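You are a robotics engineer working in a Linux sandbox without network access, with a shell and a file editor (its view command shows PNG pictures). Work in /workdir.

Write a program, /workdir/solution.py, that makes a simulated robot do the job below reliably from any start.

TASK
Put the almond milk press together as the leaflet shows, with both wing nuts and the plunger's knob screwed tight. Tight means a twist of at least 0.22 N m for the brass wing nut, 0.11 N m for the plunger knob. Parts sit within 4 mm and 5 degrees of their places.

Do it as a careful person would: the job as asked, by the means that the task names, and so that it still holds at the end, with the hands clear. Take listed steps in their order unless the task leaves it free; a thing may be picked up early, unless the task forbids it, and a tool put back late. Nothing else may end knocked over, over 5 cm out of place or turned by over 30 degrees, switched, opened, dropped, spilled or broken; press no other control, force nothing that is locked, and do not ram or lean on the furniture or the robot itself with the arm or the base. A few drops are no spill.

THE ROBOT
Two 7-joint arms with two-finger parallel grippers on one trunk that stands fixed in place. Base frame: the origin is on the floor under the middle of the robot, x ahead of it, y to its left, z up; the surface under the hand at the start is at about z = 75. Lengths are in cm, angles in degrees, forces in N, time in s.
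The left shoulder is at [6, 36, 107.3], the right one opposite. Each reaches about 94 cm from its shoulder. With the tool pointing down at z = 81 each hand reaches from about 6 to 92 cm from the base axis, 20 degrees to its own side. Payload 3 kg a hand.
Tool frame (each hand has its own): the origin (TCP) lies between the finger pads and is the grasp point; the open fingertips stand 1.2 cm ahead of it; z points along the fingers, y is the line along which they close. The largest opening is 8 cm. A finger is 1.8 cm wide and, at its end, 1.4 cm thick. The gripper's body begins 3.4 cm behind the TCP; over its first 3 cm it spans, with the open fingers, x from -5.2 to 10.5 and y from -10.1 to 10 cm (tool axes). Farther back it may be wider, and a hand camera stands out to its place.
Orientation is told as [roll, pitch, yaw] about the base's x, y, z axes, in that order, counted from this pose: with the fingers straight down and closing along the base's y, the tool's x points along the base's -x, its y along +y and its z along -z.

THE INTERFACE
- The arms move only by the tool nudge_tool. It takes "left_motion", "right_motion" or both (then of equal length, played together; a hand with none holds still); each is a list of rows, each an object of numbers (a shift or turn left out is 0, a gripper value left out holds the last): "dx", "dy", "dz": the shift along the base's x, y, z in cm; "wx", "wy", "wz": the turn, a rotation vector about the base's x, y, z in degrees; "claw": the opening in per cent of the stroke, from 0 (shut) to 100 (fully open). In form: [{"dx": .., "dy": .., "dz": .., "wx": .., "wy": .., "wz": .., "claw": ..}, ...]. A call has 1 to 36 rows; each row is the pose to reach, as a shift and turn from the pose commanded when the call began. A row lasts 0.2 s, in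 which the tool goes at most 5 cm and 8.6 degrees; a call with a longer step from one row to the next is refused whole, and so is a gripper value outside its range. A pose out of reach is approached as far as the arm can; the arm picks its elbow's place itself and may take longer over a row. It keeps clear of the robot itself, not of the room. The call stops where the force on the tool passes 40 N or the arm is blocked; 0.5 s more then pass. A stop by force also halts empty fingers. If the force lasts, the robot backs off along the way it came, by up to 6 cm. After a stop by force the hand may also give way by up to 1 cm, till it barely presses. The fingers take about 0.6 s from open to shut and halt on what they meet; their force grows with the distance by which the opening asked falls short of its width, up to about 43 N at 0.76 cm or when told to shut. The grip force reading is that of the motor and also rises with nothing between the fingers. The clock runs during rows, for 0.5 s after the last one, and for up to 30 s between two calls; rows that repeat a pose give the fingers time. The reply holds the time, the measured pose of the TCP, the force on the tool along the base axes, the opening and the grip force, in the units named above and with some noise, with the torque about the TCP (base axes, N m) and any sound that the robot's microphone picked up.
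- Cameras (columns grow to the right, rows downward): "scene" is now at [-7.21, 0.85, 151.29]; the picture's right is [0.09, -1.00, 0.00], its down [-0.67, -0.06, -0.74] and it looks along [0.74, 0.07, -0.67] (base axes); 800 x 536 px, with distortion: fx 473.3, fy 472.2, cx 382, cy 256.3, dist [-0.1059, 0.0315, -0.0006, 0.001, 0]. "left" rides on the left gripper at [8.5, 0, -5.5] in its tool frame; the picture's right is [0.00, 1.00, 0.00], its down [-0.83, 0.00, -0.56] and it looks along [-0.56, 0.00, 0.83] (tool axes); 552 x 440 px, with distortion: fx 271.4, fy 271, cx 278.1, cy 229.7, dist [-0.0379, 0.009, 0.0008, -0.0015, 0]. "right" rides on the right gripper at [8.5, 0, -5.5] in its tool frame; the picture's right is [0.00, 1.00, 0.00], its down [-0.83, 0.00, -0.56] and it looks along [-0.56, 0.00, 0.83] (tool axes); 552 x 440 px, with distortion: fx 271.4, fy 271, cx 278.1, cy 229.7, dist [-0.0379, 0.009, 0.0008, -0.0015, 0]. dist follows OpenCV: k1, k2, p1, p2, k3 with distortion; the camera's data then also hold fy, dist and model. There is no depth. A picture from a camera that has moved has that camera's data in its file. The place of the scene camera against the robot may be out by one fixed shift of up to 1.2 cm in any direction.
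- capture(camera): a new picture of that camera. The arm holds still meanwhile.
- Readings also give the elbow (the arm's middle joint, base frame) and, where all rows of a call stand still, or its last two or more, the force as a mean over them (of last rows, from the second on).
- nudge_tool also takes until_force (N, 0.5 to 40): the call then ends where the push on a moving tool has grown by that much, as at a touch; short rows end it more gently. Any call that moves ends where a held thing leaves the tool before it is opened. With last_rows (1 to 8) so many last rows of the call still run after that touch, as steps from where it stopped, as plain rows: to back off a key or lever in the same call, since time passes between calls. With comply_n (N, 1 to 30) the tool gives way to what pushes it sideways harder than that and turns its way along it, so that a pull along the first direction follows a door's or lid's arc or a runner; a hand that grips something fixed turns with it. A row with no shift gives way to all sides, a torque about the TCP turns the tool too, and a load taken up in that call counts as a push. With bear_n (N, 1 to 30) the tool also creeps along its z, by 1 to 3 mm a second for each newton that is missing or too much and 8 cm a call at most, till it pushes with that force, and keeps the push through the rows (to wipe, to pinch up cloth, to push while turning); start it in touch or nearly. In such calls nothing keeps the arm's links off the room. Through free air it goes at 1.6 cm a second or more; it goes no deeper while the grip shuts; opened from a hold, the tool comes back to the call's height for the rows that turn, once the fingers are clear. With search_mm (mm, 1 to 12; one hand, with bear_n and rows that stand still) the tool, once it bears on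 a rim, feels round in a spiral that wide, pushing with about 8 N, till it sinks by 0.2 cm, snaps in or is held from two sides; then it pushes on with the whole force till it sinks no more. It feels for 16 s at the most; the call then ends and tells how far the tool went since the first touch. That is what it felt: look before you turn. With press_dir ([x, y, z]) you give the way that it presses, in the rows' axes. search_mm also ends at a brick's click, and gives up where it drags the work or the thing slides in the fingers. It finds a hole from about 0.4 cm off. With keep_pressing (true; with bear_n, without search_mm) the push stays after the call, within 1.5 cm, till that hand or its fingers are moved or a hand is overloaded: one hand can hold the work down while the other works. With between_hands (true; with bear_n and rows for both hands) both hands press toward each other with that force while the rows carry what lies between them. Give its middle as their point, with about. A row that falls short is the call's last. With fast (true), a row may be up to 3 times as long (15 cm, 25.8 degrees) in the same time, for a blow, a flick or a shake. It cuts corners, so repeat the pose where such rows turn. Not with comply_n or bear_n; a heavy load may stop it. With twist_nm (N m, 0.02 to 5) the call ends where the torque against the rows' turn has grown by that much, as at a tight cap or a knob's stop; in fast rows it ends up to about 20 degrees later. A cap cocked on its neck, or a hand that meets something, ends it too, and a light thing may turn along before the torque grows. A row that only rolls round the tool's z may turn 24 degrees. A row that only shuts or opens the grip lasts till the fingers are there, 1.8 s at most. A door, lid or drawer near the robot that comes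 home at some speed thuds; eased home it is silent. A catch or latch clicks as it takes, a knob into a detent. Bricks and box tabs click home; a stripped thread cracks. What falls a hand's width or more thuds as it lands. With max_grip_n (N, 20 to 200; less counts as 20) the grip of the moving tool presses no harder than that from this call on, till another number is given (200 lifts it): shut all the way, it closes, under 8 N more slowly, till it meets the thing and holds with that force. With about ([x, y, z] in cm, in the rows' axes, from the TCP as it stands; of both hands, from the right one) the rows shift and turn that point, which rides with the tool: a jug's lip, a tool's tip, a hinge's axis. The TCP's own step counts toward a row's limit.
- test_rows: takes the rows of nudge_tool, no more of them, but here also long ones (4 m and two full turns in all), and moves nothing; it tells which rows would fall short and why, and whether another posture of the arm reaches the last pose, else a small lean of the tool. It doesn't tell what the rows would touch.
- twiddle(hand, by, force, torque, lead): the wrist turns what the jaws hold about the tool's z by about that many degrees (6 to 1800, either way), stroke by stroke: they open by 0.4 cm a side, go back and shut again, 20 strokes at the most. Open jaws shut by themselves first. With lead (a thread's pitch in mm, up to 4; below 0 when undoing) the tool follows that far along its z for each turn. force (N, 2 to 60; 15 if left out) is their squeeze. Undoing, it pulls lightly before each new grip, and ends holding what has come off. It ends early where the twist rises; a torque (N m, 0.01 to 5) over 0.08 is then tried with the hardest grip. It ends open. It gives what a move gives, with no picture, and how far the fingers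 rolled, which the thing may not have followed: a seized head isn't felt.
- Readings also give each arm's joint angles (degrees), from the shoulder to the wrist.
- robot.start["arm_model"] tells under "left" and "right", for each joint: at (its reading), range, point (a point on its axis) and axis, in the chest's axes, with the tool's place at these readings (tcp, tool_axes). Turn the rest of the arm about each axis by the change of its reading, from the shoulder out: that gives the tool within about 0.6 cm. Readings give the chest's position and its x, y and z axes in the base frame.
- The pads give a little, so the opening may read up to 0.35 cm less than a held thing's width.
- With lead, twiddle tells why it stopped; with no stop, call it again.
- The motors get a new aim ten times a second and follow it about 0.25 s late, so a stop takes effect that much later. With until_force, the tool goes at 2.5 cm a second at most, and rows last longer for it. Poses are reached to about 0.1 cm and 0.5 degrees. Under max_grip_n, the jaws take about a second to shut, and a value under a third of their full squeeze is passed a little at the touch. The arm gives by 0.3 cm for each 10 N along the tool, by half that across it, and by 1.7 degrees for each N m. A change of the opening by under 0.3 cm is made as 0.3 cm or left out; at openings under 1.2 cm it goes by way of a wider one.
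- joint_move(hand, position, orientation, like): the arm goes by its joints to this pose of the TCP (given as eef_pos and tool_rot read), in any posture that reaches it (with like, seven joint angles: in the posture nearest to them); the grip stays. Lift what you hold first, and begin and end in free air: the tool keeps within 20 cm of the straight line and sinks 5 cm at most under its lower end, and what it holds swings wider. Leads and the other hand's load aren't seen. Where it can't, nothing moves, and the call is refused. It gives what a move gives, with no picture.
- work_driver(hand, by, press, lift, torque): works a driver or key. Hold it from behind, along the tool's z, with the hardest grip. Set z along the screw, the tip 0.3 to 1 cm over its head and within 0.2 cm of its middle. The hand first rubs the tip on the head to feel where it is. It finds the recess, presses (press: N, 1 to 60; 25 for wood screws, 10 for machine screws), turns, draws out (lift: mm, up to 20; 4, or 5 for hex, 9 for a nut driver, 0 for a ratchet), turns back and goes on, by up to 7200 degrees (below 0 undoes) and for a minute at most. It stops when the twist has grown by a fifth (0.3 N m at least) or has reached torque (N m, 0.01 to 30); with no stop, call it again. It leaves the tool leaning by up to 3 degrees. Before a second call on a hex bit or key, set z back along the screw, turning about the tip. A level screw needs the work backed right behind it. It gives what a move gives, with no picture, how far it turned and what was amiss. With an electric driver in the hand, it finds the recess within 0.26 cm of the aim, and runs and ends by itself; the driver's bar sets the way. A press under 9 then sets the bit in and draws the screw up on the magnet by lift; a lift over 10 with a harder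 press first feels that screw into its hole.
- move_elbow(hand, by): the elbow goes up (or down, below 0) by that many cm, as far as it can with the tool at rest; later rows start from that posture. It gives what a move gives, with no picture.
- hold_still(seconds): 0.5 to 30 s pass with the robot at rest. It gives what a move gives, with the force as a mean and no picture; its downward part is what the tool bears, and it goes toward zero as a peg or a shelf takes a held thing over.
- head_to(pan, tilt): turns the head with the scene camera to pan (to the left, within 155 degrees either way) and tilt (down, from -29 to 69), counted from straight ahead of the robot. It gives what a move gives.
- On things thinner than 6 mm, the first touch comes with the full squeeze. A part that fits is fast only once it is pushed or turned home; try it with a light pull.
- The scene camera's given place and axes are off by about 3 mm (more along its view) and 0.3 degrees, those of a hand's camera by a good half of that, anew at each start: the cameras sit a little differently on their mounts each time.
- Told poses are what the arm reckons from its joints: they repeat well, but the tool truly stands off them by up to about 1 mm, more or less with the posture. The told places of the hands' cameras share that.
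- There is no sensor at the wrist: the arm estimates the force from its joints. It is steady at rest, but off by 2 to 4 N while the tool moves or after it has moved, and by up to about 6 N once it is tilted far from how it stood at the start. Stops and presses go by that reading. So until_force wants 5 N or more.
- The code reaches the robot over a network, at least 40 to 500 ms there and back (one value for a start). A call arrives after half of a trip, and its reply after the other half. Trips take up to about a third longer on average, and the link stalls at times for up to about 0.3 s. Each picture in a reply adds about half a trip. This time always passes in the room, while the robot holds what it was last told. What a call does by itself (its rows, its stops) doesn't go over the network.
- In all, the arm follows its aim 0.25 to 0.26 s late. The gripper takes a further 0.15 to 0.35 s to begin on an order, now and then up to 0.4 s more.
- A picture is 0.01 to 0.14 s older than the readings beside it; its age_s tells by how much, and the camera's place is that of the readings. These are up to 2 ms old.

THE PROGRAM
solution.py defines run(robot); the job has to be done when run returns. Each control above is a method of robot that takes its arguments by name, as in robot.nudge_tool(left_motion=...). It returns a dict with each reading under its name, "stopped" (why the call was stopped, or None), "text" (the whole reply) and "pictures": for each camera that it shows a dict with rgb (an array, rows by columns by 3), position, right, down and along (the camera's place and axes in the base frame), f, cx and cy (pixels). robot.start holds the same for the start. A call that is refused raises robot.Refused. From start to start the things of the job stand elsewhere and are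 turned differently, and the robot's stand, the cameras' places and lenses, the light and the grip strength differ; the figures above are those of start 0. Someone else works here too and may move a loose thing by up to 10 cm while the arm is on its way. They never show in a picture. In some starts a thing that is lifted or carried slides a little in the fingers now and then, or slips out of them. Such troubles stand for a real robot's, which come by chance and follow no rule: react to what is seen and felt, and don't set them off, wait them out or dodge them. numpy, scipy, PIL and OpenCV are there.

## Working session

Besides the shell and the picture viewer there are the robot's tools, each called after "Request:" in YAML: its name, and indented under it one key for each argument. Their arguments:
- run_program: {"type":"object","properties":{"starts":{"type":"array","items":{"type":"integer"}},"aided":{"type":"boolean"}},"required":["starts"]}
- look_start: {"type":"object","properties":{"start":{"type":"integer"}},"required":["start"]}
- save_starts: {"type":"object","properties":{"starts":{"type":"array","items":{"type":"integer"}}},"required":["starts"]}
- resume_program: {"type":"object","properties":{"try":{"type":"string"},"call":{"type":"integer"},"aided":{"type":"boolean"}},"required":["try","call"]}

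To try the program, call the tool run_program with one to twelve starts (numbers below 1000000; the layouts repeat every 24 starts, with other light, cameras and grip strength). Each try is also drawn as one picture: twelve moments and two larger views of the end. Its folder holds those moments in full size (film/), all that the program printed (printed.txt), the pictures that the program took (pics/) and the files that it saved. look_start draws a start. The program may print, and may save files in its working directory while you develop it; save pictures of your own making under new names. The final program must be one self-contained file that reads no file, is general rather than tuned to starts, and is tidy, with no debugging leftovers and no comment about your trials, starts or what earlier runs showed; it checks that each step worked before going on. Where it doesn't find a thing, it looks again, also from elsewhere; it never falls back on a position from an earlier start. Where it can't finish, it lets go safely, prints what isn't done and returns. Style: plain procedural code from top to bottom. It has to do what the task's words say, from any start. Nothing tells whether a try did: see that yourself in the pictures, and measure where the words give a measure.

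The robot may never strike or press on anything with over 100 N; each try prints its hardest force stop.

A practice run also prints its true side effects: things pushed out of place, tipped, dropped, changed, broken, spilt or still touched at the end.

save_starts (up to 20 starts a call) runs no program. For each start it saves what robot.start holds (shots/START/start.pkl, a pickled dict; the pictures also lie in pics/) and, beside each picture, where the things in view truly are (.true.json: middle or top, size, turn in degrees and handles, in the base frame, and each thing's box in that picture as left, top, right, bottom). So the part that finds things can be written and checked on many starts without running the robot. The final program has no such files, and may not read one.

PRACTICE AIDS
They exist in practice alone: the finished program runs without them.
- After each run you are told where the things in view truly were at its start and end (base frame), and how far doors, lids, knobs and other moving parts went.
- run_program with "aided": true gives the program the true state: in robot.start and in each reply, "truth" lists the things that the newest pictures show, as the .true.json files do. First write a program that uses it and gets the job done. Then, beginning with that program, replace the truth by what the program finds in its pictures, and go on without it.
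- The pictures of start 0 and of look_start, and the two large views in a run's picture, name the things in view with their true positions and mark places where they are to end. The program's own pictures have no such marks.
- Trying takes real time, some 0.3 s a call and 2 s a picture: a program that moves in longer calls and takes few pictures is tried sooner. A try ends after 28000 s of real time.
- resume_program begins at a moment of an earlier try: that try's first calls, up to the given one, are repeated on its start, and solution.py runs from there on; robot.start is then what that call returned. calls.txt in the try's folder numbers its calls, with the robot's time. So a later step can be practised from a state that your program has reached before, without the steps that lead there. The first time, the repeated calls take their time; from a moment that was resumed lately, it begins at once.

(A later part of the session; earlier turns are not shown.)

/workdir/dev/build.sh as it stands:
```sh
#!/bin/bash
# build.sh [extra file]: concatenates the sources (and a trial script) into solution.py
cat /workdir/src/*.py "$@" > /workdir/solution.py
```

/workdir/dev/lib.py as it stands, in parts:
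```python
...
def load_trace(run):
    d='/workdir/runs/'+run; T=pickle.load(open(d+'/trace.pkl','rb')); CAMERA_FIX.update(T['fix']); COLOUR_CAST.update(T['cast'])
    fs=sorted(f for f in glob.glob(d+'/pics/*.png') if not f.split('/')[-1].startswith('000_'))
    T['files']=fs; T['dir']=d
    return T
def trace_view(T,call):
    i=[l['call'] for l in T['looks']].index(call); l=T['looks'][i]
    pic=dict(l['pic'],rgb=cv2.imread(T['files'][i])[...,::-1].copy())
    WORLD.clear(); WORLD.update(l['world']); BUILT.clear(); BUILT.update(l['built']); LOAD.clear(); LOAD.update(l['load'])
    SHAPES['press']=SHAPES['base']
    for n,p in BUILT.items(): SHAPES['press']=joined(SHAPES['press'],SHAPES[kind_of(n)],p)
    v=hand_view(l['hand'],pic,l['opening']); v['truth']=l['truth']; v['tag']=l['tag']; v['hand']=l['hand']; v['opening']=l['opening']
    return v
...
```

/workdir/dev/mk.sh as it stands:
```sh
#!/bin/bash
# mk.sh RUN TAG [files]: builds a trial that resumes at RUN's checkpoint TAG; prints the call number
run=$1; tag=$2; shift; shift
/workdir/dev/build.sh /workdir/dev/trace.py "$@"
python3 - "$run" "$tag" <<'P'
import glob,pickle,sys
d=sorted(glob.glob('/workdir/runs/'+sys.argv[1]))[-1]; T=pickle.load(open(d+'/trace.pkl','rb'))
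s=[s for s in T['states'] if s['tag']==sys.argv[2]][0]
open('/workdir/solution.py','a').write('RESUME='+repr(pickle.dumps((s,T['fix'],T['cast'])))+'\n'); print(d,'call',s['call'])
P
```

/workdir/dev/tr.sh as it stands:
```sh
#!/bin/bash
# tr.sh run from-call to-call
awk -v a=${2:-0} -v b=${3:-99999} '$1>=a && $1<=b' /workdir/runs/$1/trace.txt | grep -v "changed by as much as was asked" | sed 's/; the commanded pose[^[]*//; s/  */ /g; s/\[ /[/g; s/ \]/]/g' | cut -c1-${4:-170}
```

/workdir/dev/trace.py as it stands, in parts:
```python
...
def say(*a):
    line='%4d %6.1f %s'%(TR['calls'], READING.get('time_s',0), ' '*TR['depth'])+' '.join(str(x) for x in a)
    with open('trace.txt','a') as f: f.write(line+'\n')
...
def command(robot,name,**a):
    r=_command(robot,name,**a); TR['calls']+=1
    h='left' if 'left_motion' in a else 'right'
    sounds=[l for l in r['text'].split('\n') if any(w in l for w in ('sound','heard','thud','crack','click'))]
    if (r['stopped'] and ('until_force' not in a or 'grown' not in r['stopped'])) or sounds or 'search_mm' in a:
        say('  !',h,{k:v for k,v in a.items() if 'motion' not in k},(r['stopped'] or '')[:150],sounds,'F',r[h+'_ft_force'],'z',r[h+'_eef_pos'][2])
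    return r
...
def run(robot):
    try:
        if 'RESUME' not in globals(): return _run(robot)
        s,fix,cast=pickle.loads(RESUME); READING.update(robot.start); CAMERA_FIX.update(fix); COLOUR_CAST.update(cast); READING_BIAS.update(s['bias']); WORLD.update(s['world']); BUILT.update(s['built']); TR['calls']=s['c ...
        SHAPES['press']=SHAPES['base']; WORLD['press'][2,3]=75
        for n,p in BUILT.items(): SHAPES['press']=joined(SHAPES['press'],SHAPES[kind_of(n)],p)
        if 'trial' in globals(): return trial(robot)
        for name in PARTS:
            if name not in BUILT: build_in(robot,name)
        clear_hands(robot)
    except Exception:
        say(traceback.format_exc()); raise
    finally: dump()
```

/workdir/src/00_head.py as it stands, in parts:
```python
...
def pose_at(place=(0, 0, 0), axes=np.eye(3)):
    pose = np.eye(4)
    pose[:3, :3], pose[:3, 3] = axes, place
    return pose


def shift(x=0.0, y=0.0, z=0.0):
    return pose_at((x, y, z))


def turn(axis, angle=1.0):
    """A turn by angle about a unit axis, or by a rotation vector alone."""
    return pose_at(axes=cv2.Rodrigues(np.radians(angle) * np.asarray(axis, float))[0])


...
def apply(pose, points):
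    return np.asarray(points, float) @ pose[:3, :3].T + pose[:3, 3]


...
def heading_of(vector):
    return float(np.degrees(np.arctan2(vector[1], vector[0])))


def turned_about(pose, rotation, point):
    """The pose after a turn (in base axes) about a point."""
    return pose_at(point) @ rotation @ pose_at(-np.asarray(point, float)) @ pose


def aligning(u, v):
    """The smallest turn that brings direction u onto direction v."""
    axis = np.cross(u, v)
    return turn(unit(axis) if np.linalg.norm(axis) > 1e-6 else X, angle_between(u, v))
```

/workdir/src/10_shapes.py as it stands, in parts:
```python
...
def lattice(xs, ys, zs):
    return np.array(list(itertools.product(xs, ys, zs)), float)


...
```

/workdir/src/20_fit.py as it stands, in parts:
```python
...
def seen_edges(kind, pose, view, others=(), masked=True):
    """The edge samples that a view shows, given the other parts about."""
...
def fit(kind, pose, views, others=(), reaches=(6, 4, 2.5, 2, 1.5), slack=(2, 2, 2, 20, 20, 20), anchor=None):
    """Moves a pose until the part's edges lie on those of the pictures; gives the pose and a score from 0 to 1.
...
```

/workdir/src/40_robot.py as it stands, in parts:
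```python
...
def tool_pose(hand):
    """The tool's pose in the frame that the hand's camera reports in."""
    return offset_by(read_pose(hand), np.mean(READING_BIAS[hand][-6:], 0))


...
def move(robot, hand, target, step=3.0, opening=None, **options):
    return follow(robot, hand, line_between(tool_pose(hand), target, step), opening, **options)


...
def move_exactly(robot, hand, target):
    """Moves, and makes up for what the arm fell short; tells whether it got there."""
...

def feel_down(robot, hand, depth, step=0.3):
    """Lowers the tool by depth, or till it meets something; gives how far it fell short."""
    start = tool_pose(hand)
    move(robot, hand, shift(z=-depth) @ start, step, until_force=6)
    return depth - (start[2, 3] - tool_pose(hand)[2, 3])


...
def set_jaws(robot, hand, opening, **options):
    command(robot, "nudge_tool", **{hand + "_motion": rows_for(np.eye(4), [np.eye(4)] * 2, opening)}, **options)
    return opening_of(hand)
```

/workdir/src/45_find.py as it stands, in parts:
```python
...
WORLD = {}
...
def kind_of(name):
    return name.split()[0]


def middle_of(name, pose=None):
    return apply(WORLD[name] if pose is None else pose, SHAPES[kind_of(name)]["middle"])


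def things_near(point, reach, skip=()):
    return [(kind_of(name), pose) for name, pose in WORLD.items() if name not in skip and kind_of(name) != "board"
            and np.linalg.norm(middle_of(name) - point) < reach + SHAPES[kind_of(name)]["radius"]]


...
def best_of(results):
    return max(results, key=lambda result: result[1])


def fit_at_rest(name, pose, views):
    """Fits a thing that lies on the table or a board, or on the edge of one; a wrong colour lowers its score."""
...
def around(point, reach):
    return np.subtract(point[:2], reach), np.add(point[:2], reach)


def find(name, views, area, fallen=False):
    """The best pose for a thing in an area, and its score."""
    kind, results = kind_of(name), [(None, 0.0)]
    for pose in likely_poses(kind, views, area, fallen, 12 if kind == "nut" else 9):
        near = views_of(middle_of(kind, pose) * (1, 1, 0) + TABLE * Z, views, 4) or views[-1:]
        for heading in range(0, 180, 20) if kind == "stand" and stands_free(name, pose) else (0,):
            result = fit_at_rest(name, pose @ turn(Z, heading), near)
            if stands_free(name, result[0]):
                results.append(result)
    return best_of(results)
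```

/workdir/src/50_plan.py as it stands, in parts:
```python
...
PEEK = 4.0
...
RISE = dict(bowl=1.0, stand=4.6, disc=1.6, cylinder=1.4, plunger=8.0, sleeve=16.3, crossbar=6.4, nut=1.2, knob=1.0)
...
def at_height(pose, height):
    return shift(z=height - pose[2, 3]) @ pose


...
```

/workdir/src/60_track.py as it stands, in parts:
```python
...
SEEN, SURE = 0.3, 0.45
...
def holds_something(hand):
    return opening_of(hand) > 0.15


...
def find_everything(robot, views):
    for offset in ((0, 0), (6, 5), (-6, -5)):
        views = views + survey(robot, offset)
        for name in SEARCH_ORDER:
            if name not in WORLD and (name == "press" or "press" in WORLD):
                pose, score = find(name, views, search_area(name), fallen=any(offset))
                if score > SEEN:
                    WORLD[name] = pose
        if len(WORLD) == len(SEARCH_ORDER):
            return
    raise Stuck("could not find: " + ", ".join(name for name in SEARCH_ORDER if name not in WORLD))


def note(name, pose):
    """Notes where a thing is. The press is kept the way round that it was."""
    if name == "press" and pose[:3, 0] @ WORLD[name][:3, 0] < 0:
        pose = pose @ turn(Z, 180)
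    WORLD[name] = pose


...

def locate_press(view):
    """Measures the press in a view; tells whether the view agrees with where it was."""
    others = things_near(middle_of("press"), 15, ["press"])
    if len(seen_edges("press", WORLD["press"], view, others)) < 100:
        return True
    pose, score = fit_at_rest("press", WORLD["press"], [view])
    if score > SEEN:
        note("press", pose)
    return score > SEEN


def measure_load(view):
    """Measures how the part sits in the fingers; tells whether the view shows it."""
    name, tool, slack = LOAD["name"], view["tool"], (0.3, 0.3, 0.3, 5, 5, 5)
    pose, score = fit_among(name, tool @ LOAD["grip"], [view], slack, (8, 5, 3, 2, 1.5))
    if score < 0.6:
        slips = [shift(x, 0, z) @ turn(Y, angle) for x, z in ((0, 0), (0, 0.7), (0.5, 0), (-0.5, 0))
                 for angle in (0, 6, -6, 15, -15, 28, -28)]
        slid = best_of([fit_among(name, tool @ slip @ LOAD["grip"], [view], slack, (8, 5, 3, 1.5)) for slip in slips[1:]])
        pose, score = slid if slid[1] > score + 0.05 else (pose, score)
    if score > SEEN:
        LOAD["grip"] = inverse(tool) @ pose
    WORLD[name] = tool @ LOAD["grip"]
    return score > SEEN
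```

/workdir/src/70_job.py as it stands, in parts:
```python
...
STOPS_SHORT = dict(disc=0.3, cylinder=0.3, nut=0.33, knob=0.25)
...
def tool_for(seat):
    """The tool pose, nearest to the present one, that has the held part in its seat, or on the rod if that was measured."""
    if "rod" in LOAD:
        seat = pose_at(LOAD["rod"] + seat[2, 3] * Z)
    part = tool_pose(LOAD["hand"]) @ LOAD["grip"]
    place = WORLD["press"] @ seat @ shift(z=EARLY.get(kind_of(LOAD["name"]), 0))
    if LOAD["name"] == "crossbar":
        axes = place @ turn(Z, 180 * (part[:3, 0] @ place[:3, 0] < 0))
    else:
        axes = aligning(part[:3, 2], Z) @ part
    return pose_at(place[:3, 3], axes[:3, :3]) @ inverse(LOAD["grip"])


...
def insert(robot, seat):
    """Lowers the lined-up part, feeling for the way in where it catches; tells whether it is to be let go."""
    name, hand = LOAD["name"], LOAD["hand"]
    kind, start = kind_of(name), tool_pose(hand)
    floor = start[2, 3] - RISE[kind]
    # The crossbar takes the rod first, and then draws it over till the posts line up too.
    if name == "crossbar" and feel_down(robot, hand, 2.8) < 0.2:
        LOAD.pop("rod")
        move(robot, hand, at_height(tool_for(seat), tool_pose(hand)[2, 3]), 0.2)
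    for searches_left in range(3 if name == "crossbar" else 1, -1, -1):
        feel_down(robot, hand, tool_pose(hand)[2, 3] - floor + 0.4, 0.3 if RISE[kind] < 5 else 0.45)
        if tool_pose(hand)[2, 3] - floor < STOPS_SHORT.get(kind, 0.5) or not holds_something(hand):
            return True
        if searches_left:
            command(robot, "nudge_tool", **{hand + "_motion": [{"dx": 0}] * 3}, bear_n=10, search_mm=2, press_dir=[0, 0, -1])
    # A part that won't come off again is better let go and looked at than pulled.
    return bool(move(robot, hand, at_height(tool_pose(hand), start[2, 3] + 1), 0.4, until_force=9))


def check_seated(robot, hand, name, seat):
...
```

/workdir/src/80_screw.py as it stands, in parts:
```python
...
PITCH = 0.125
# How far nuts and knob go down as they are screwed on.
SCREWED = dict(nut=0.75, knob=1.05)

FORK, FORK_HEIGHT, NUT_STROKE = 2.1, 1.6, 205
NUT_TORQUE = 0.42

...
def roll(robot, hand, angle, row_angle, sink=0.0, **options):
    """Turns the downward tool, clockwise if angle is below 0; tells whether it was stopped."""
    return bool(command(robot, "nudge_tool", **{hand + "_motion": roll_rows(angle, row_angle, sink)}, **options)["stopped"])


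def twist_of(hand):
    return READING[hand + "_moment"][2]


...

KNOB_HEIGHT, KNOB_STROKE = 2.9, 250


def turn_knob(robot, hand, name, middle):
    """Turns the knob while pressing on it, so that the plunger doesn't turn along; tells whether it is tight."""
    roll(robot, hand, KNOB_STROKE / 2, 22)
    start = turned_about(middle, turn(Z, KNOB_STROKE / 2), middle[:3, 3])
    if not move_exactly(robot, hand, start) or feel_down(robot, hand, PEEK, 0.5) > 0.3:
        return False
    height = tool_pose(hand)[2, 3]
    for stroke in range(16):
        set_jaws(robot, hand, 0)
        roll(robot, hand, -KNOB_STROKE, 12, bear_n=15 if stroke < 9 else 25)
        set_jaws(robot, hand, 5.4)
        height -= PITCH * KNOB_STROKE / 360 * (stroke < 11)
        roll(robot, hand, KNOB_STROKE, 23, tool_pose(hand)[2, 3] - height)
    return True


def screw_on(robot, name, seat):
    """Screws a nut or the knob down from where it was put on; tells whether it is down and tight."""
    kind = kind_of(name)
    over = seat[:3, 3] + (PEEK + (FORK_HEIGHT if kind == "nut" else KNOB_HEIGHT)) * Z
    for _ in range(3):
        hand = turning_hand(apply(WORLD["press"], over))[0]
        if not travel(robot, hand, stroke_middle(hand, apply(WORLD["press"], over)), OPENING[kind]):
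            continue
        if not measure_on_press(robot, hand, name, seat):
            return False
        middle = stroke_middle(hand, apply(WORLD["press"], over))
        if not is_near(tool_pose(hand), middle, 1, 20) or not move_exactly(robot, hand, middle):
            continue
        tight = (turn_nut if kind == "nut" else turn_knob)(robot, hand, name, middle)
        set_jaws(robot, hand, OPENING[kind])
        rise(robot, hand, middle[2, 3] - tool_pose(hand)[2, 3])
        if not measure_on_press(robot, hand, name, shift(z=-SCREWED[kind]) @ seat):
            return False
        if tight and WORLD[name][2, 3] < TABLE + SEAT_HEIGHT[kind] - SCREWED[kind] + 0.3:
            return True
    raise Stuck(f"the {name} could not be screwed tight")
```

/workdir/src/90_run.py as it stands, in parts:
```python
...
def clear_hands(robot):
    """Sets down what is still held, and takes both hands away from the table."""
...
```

```bash
cd /workdir && cat >> dev/ed.py <<'E'
def sub(p,a,b,n=1):
    p='/workdir/'+p; s=open(p).read(); assert s.count(a)>=1,(p,a); open(p,'w').write(s.replace(a,b) if n==0 else s.replace(a,b,n))
def between(p,a,b,new):
    p='/workdir/'+p; s=open(p).read(); i=s.index(a); j=s.index(b,i) if b else len(s); open(p,'w').write(s[:i]+new+s[j:])
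E
python3 - <<'E'
exec(open('/workdir/dev/ed.py').read())
between('src/80_screw.py','KNOB_HEIGHT, KNOB_STROKE','def screw_on','''def turn_knob(robot, hand, name, middle):
    """Turns the knob while pressing on it, so that the plunger holds against it; tells whether it is tight."""
    roll(robot, hand, KNOB_STROKE / 2, 22)
    start = turned_about(middle, turn(Z, KNOB_STROKE / 2), middle[:3, 3])
    if not move_exactly(robot, hand, start) or feel_down(robot, hand, PEEK, 0.5) > 0.3:
        return False
    lowest, idle = start[2, 3] - PEEK - SCREWED["knob"], []
    height = max(lowest, WORLD[name][2, 3] + KNOB_HEIGHT)
    for _ in range(20):
        if set_jaws(robot, hand, 0) < 3.4:
            return False
        height = max(lowest, height - PITCH * KNOB_STROKE / 360)
        if height > lowest + 0.05:
            roll(robot, hand, -KNOB_STROKE, 12, bear_n=16)
            idle.append(twist_of(hand))
        else:
            twists = []
            for angle, row_angle in [(KNOB_STROKE - 28, 12)] + [(4, 4)] * 7:
                roll(robot, hand, -angle, row_angle, bear_n=27, keep_pressing=True)
                twists.append(twist_of(hand))
            if np.mean(twists) - np.sum(idle[:7]) / (len(idle[:7]) + 4) > KNOB_TORQUE:
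                return True
        set_jaws(robot, hand, 5.4)
        move(robot, hand, at_height(pose_at(start[:3, 3], tool_pose(hand)[:3, :3]), height))
        roll(robot, hand, (heading_of(start[:3, 0]) - heading_of(tool_pose(hand)[:3, 0]) + 60) % 360 - 60, 23)
    return False


''')
sub('src/80_screw.py','SCREWED = dict(nut=0.75, knob=1.05)','SCREWED = dict(nut=0.75, knob=0.8)')
sub('src/80_screw.py','''FORK, FORK_HEIGHT, NUT_STROKE = 2.1, 1.6, 205
NUT_TORQUE = 0.42''','''FORK, FORK_HEIGHT, NUT_STROKE, NUT_TORQUE = 2.1, 1.6, 205, 0.42
KNOB_HEIGHT, KNOB_STROKE, KNOB_TORQUE = 2.9, 250, 0.19''')
sub('src/60_track.py','                if score > SEEN:\n                    WORLD[name] = pose','                if score > SEEN - 0.05:\n                    WORLD[name] = pose')
E
dev/mk.sh 017_start6 "nut 1"; cd dev; python3 t6.py 6 12 > /tmp/b.txt 2>&1; cat /tmp/b.txt; python3 t8.py 0 2 3 4 7 8 > /tmp/a.txt 2>&1 & python3 t8.py 11 14 16 17 18 21; wait; cat /tmp/a.txt
```

```text
/workdir/runs/017_start6 call 213
6_start2 43s pre 0.70; leaflet 0.56 [20.6 -0.2] 0; boa1 0.75; boa2 0.64; sle1 0.87; sle2 0.79; cro 0.70; bow 0.63; cyl 0.66; plu 0.67; sta 0.76; dis 0.71; kno 0.86; nut1 0.56; nut2 0.48 !!e0.2 y2 t7/90
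_start21 44s pre 0.52; leaflet 0.50 [19.3  0.5] -2; boa1 0.52; boa2 0.66; sle1 0.87; sle2 0.83; cro 0.64; bow 0.58; cyl 0.54; plu 0.77; sta 0.62; dis 0.79; kno 0.83; nut1 0.52; nut2 0.50 !!e0.1 y0 t5/90
6_start3 41s pre 0.72; leaflet 0.55 [19.2 -2. ] 3; boa1 0.75; boa2 0.70; sle1 0.87; sle2 0.86; cro 0.80; bow 0.63; cyl 0.64; plu 0.78; sta 0.73; dis 0.80; kno 0.82; nut1 0.52; nut2 0.46 !!e0.2 y5 t-9/137
6_start4 44s pre 0.70; leaflet 0.54 [18.5 -0.7] 3; boa1 0.75; boa2 0.72; sle1 0.92; sle2 0.88; cro 0.80; bow 0.71; cyl 0.68; plu 0.74; sta 0.81; dis 0.75; kno 0.92; nut1 0.58; nut2 0.48
6_start7 44s pre 0.57; leaflet 0.40 [19.4 -1.2] 2; boa1 0.54; boa2 0.58; sle1 0.82; sle2 0.80; cro 0.76; bow 0.54; cyl 0.55; plu 0.67; sta 0.72; dis 0.61; kno 0.64; nut1 0.48; nut2 0.44
6_start8 44s pre 0.56; leaflet 0.46 [20.1 -1.3] -2; boa1 0.69; boa2 0.60; sle1 0.90; sle2 0.85; cro 0.80; bow 0.67; cyl 0.53; plu 0.69; sta 0.81; dis 0.61; kno 0.62; nut1 0.44; nut2 0.40
11 bow r 0.8; sta r 1.7; dis r 2.0; cyl r 0.9; plu r 3.1 sl28; sle l 2.0; sle r 1.6; cro l 2.9; nut l inf via(46,False) 10.0 (16s); nut r 4.8; kno r 0.7 | screw [0. 0. 0.]
14 bow l 0.7; sta r 1.7; dis l 1.2; cyl r 0.9; plu r 2.3; sle r 1.6; sle l 1.6; cro l 2.7; nut l 5.0; nut r 4.2 sl24; kno r 0.7 | screw [0. 0. 0.]
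16 bow l 2.4 sl15; sta r 1.7; dis r 0.8; cyl r 2.2; plu r 1.6; sle r 1.6; sle l 2.7 sl24; cro l 7.3; nut r 3.5; nut r inf via(46,True) 12.8 (12s); kno r 0.7 | screw [0.33 0.   0.1 ]
17 bow l 0.7; sta r 1.7; dis r 0.8; cyl r 0.9; plu r 1.6; sle r 1.6; sle l 1.6; cro l 1.3; nut r inf via(48,True) 7.9 (20s); nut l inf via(48,True) 8.1 (17s); kno l 0.6 (3s) | screw [0. 0. 0.]
18 bow l 0.7; sta l 3.9; dis r 3.8; cyl r 2.4 sl24; plu r 2.7 sl24; sle r 2.4; sle l 2.1; cro l 3.1; nut l inf via(43,False) 10.2 (8s); nut r 4.0; kno l 5.6 sl31 | screw [0.73 0.92 1.33]
21 bow l 1.0; sta r 1.7; dis r 2.8; cyl r 2.6; plu r 1.9; sle r 1.6; sle l 2.5; cro l 4.0; nut r 3.5; nut l inf via(45,False) 10.0 (13s); kno r 0.7 | screw [0.64 0.   0.25]
0 bow l 0.7; sta l 2.0; dis r 3.1; cyl r 1.8; plu l 1.8; sle r 2.0; sle l 1.8; cro l 2.1 sl15; nut - inf via(47,True) inf (11s); nut l inf via(45,False) 13.4 (9s); kno r 1.3 sl18 | screw [0.01 0.61 0.6 ]
2 bow l 0.7; sta l 1.7; dis l 0.8; cyl r 0.9; plu r 3.0; sle r 1.6; sle l 1.6; cro l 1.3; nut r inf via(48,True) 8.1 (17s); nut l 3.4; kno r 0.7 | screw [0.   0.   0.07]
3 bow l 0.7; sta r 1.7; dis r 0.7; cyl r 0.8; plu r 1.6; sle r 1.6; sle l 1.6; cro l 1.3; nut r 3.1; nut - inf via(48,True) inf (16s); kno r 0.6 | screw [0. 0. 0.]
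4 bow l 0.7; sta l 1.8; dis r 0.9; cyl r 1.9 sl17; plu r 1.8; sle r 1.9; sle l 1.6; cro l 2.1; nut l 4.0; nut r 3.4; kno r 0.7 | screw [0.   0.17 0.31]
7 bow l 2.4; sta r 1.7; dis r 0.7; cyl r 1.4; plu r 1.6; sle l 2.7 sl24; sle r 1.6; cro l 6.8; nut l 3.3 sl23; nut r inf via(46,False) 14.7 sl28 (9s); kno r 0.6 | screw [0.31 0.   0.04]
8 bow l 0.7; sta l 1.9; dis l 1.1; cyl r 1.0; plu r 2.5; sle l 1.8; sle r 2.0; cro l 2.1; nut l 3.2 sl20; nut r inf via(47,False) 17.0 sl42 (11s); kno r inf via(49,True) 13.3 sl23 (13s) | screw [0.   0.57 0.55]
```

Request:
resume_program:
  try: "017_start6"
  call: 213
  aided: true

```text
start 6: the program crashed; ended at 479 s after 55 calls; force stops 0; side effects: none; picture: runs/019_start6/film.png
truly, at the start (base frame, cm): press base middle [70.0, 0.0, 84.0], turned -90.0 degrees; milk bowl middle [75.6, 22.7, 78.2], turned -90.0 degrees; white sieve stand middle [55.4, 4.1, 76.0], turned 122.0 degrees; sieve disc middle [56.1, -39.3, 76.8], turned 148.0 degrees; perforated cylinder middle [82.2, -10.7, 78.7], turned -5.0 degrees; plunger middle [79.4, -34.0, 84.4], turned -44.0 degrees; walnut crossbar middle [68.8, 40.5, 76.8], turned 0.0 degrees; black spacer sleeve middle [71.8, 33.0, 82.4], turned -90.0 degrees; black spacer sleeve middle [68.3, -30.0, 82.4], turned -90.0 degrees; plunger knob middle [68.5, -39.7, 77.8], turned 23.0 degrees; brass wing nut middle [52.8, 38.8, 75.7], turned -58.0 degrees; brass wing nut middle [51.3, -22.9, 75.8], turned -74.0 degrees; drying board middle [68.8, 29.5, 76.5], turned -90.0 degrees; drying board middle [68.8, -29.5, 76.5], turned -90.0 degrees; lid middle [98.5, 27.5, 84.9], turned -75.0 degrees; press leaflet middle [99.1, -0.5, 88.3], turned -89.0 degrees
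truly, at the end (base frame, cm): press base middle [69.0, -1.2, 84.0], turned -83.0 degrees; milk bowl middle [69.1, -1.1, 79.4], turned -106.0 degrees; white sieve stand middle [69.1, -1.0, 78.6], turned 67.0 degrees; perforated cylinder middle [69.1, -1.0, 82.7], turned 33.0 degrees; plunger middle [69.0, -1.0, 87.4], turned -13.0 degrees; walnut crossbar middle [69.1, -1.1, 90.8], turned -82.0 degrees; black spacer sleeve middle [68.0, 6.6, 83.6], turned -157.0 degrees; black spacer sleeve middle [70.0, -8.8, 83.6], turned -84.0 degrees; plunger knob middle [68.5, -39.7, 77.8], turned 23.0 degrees; brass wing nut middle [52.8, 38.8, 75.7], turned -58.0 degrees; brass wing nut middle [70.1, -8.9, 93.4], turned 119.0 degrees; drying board middle [68.8, -29.5, 76.5], turned -90.0 degrees; drying board middle [68.8, 29.5, 76.5], turned -90.0 degrees
Traceback (most recent call last):
  File "solution.py", line 1856, in run
    if name not in BUILT: build_in(robot,name)
                          ~~~~~~~~^^^^^^^^^^^^
  File "solution.py", line 1843, in build_in
    say('=====',name); checkpoint(name); _build_in(robot,name)
                                         ~~~~~~~~~^^^^^^^^^^^^
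  File "solution.py", line 1550, in build_in
    if carry(robot, name, seat) and (kind not in SCREWED or screw_on(robot, name, seat)):
       ~~~~~^^^^^^^^^^^^^^^^^^^
  File "solution.py", line 1517, in carry
    goals = take(robot, name, seat, aside)
  File "solution.py", line 1808, in g
    try: r=f(*a,**k)
           ~^^^^^^^^
  File "solution.py", line 1358, in take
    hand, tool, goals = get_ready(robot, name, seat, aside)
                        ~~~~~~~~~^^^^^^^^^^^^^^^^^^^^^^^^^^
  File "solution.py", line 1352, in get_ready
    search(robot, name)
    ~~~~~~^^^^^^^^^^^^^
  File "solution.py", line 1808, in g
    try: r=f(*a,**k)
           ~^^^^^^^^
  File "solution.py", line 1225, in search
    raise Stuck(f"the {name} is lost")
<run_path>.Stuck: the nut 1 is lost
```

```bash
cd /workdir; dev/tr.sh 019_start6 0 9999 190 | head -60
```

```text
 213 371.1 ===== nut 1
 213 371.1 best_pick nut 1 cost 4.3 left [50.6 -23. 76.3] slant 4 span 66 swing 5 bend 45 roll 72 goals 1
 217 377.9 find nut 1 s0.60 [51.2 -22.9 75.7] t90
 217 377.9 locate True s0.65 nut 1@[51.3 -22.8 75.6] t90 e[-0.04 0.07 -0.15] T90
 217 377.9 best_pick nut 1 cost 3.9 left [50.5 -23. 76.5] slant 12 span 65 swing 17 bend 42 roll 82 goals 1
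 224 388.6 measure_load True s0.77 w3.59 nut 1@[51.3 -22.8 79.7] t90 e[-0.05 0.07 -0.1] T90 grip [-0.53 0.01 0.94 0.98 -0.01 -0.21]
 224 388.6 best_goal final True left [69.3 -8.5 94.1] slant 78 span 65 swing 87 bend 74 roll -54
 227 396.8 measure_load True s0.64 w3.59 nut 1@[70.1 -8.1 100.] t0 e[-0.03 0.02 -0.03] T0 grip [-0.52 0.01 0.93 0.98 -0.01 -0.21]
 227 396.8 locate_press True s0.65 press@[69.9 -0.3 84.1] t0 e[0.01 0.02 0.06] T0 yaw 91.3
 230 399.9 measure_load True s0.64 w3.59 nut 1@[70.1 -8.1 94.6] t0 e[-0.05 0.03 -0.03] T1 grip [-0.5 0. 0.92 0.98 -0. -0.21]
 230 399.9 locate_press True s0.62 press@[69.9 -0.3 84.1] t0 e[0.01 -0.01 0.06] T0 yaw 91.5
 234 404.6 feel_down of 1.60 short 0.86 F[2.4, 0.0, 0.0] stop
 235 420.0 ! left {'bear_n': 10, 'search_mm': 2, 'press_dir': [0, 0, -1]} [] F [4.1, -5.2, 7.9] z 94.09
 236 421.3 feel_down of 0.36 short 0.36 F[4.1, -3.7, 1.6] stop
 236 421.3 insert -> True
 239 423.7 locate_press False s0.13 press@[69.9 -0.3 84.1] t0 e[0.91 0.89 0.06] T0 yaw 91.5
 239 423.7 check_seated False s0.15 nut 1@[70.2 -8.1 93.4] t0 e[0.09 0.79 -0.01] T0 off [-0.01 -0.08 0.]
 239 423.7 best_pick nut 1 cost 0.6 right [70.2 -8.1 94.6] slant 0 span 62 swing -0 bend 57 roll -4 goals 1
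 244 438.8 find press s0.33 [69.2 -1. 85.4] t0
 244 438.8 find nut 1 none
 246 449.8 find nut 1 none
 246 449.8 find nut 1 s0.32 [81.7 -4.6 76.2] t66
 246 449.8 locate False s0.32 nut 1@[70.2 -8.1 93.4] t0 e[0.09 0.79 -0.01] T0
 252 457.3 find nut 1 s0.26 [82. -2.8 75.8] t90
 268 478.3 find nut 1 none
 268 478.3 Traceback (most recent call last):
```

```bash
cd /workdir && python3 - <<'E'
exec(open('/workdir/dev/ed.py').read())
sub('src/40_robot.py','def feel_down(robot, hand, depth, step=0.3):','def feel_down(robot, hand, depth, step=0.3, force=6):')
sub('src/40_robot.py','step, until_force=6)','step, until_force=force)')
between('src/70_job.py','    for searches_left in range','    # A part that won','''    for searches_left in range(3 if name == "crossbar" else 1, -1, -1):
        feel_down(robot, hand, tool_pose(hand)[2, 3] - floor + 0.4, 0.3 if RISE[kind] < 5 else 0.45)
        short = tool_pose(hand)[2, 3] - floor
        if (0.1 if kind in SCREWED else STOPS_SHORT.get(kind, 0.5)) < short < 0.9:
            short = feel_down(robot, hand, short + 0.5, 0.1, 15) - 0.5
        if short < STOPS_SHORT.get(kind, 0.5) or not holds_something(hand):
            return True
        if searches_left:
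            command(robot, "nudge_tool", **{hand + "_motion": [{"dx": 0}] * 3}, bear_n=10, search_mm=3, press_dir=[0, 0, -1])
''')
sub('src/70_job.py','''    place = WORLD["press"] @ seat
    upright = pose_at(place[:3, 3], (aligning(WORLD[name][:3, 2], Z) @ WORLD[name])[:3, :3])
    WORLD[name] = upright
    locate_press(view)
''','''    locate_press(view)
    upright = pose_at(apply(WORLD["press"], seat[:3, 3]), (aligning(WORLD[name][:3, 2], Z) @ WORLD[name])[:3, :3])
''')
between('src/60_track.py','def locate_press','def measure_load','''def locate_press(view):
    """Measures the press in a view, also if it has been pushed a little; tells whether the view agrees."""
    others = things_near(middle_of("press"), 15, ["press"])
    if len(seen_edges("press", WORLD["press"], view, others)) < 100:
        return True
    pose, score = fit_at_rest("press", WORLD["press"], [view])
    if score < SEEN:
        pushed = [turned_about(shift(x, y) @ WORLD["press"], turn(Z, angle), middle_of("press") + (x, y, 0))
                  for x, y, angle in lattice((-1, 0, 1), (-1, 0, 1), (-6, 0, 6))]
        found = best_of([fit("press", start, [view], (), (14, 9, 5, 2), (1, 1, 0.003, 0.02, 0.02, 5)) for start in pushed])
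        found = fit_at_rest("press", found[0], [view])
        pose, score = found if found[1] > score + 0.12 else (pose, score)
    if score > SEEN:
        note("press", pose)
    return score > SEEN


''')
sub('src/45_find.py','''                results.append(result)
    return best_of(results)''','''                results.append((*result, near))
    pose, score, near = best_of(results)
    return best_of([(pose, score), fit_at_rest(name, pose, near)]) if near else (pose, score)''')
sub('src/45_find.py','kind, results = kind_of(name), [(None, 0.0)]','kind, results = kind_of(name), [(None, 0.0, [])]')
sub('dev/trace.py',"    except Exception:\n","    except Stuck as e:\n        say('STUCK',e); clear_hands(robot)\n    except Exception:\n")
E
python3 - <<'E'
exec(open('/workdir/dev/lib.py').read())
T=load_trace('019_start6')
for c in (239,244,246):
    v=trace_view(T,c); t0=time.time(); r=locate_press(v); print(c,r,WORLD['press'][:3,3],heading_of(WORLD['press'][:3,0]),fit_at_rest('press',WORLD['press'],[v])[1],time.time()-t0,[t['centre'] for t in v['truth'] if t['name']=='press base'])
    v=trace_view(T,c); t0=time.time(); p,s=find('press',[v],around(middle_of('press'),12)); print('   find',p[:3,3],heading_of(p[:3,0]),s,time.time()-t0)
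E
```

```text
239 False [69.912 -0.31  75.   ] 91.51800308105491 0.1661316626453793 4.7373199462890625 [[69.0, -1.2, 84.0]]
   find [57.984 -3.299 75.   ] 128.36197257402378 0.27354286502714437 6.731457233428955
244 False [69.912 -0.31  75.   ] 91.51800308105491 0.10047058879864267 5.059828519821167 [[69.0, -1.2, 84.0]]
   find [80.71  10.551 75.   ] 63.58886997269607 0.11066104580254639 1.330686330795288
246 False [69.912 -0.31  75.   ] 91.51800308105491 0.056223860454379306 4.565072298049927 [[69.0, -1.2, 84.0]]
   find [62.116 -9.926 75.   ] 120.474446116983 0.09668103194386404 6.062425136566162
```

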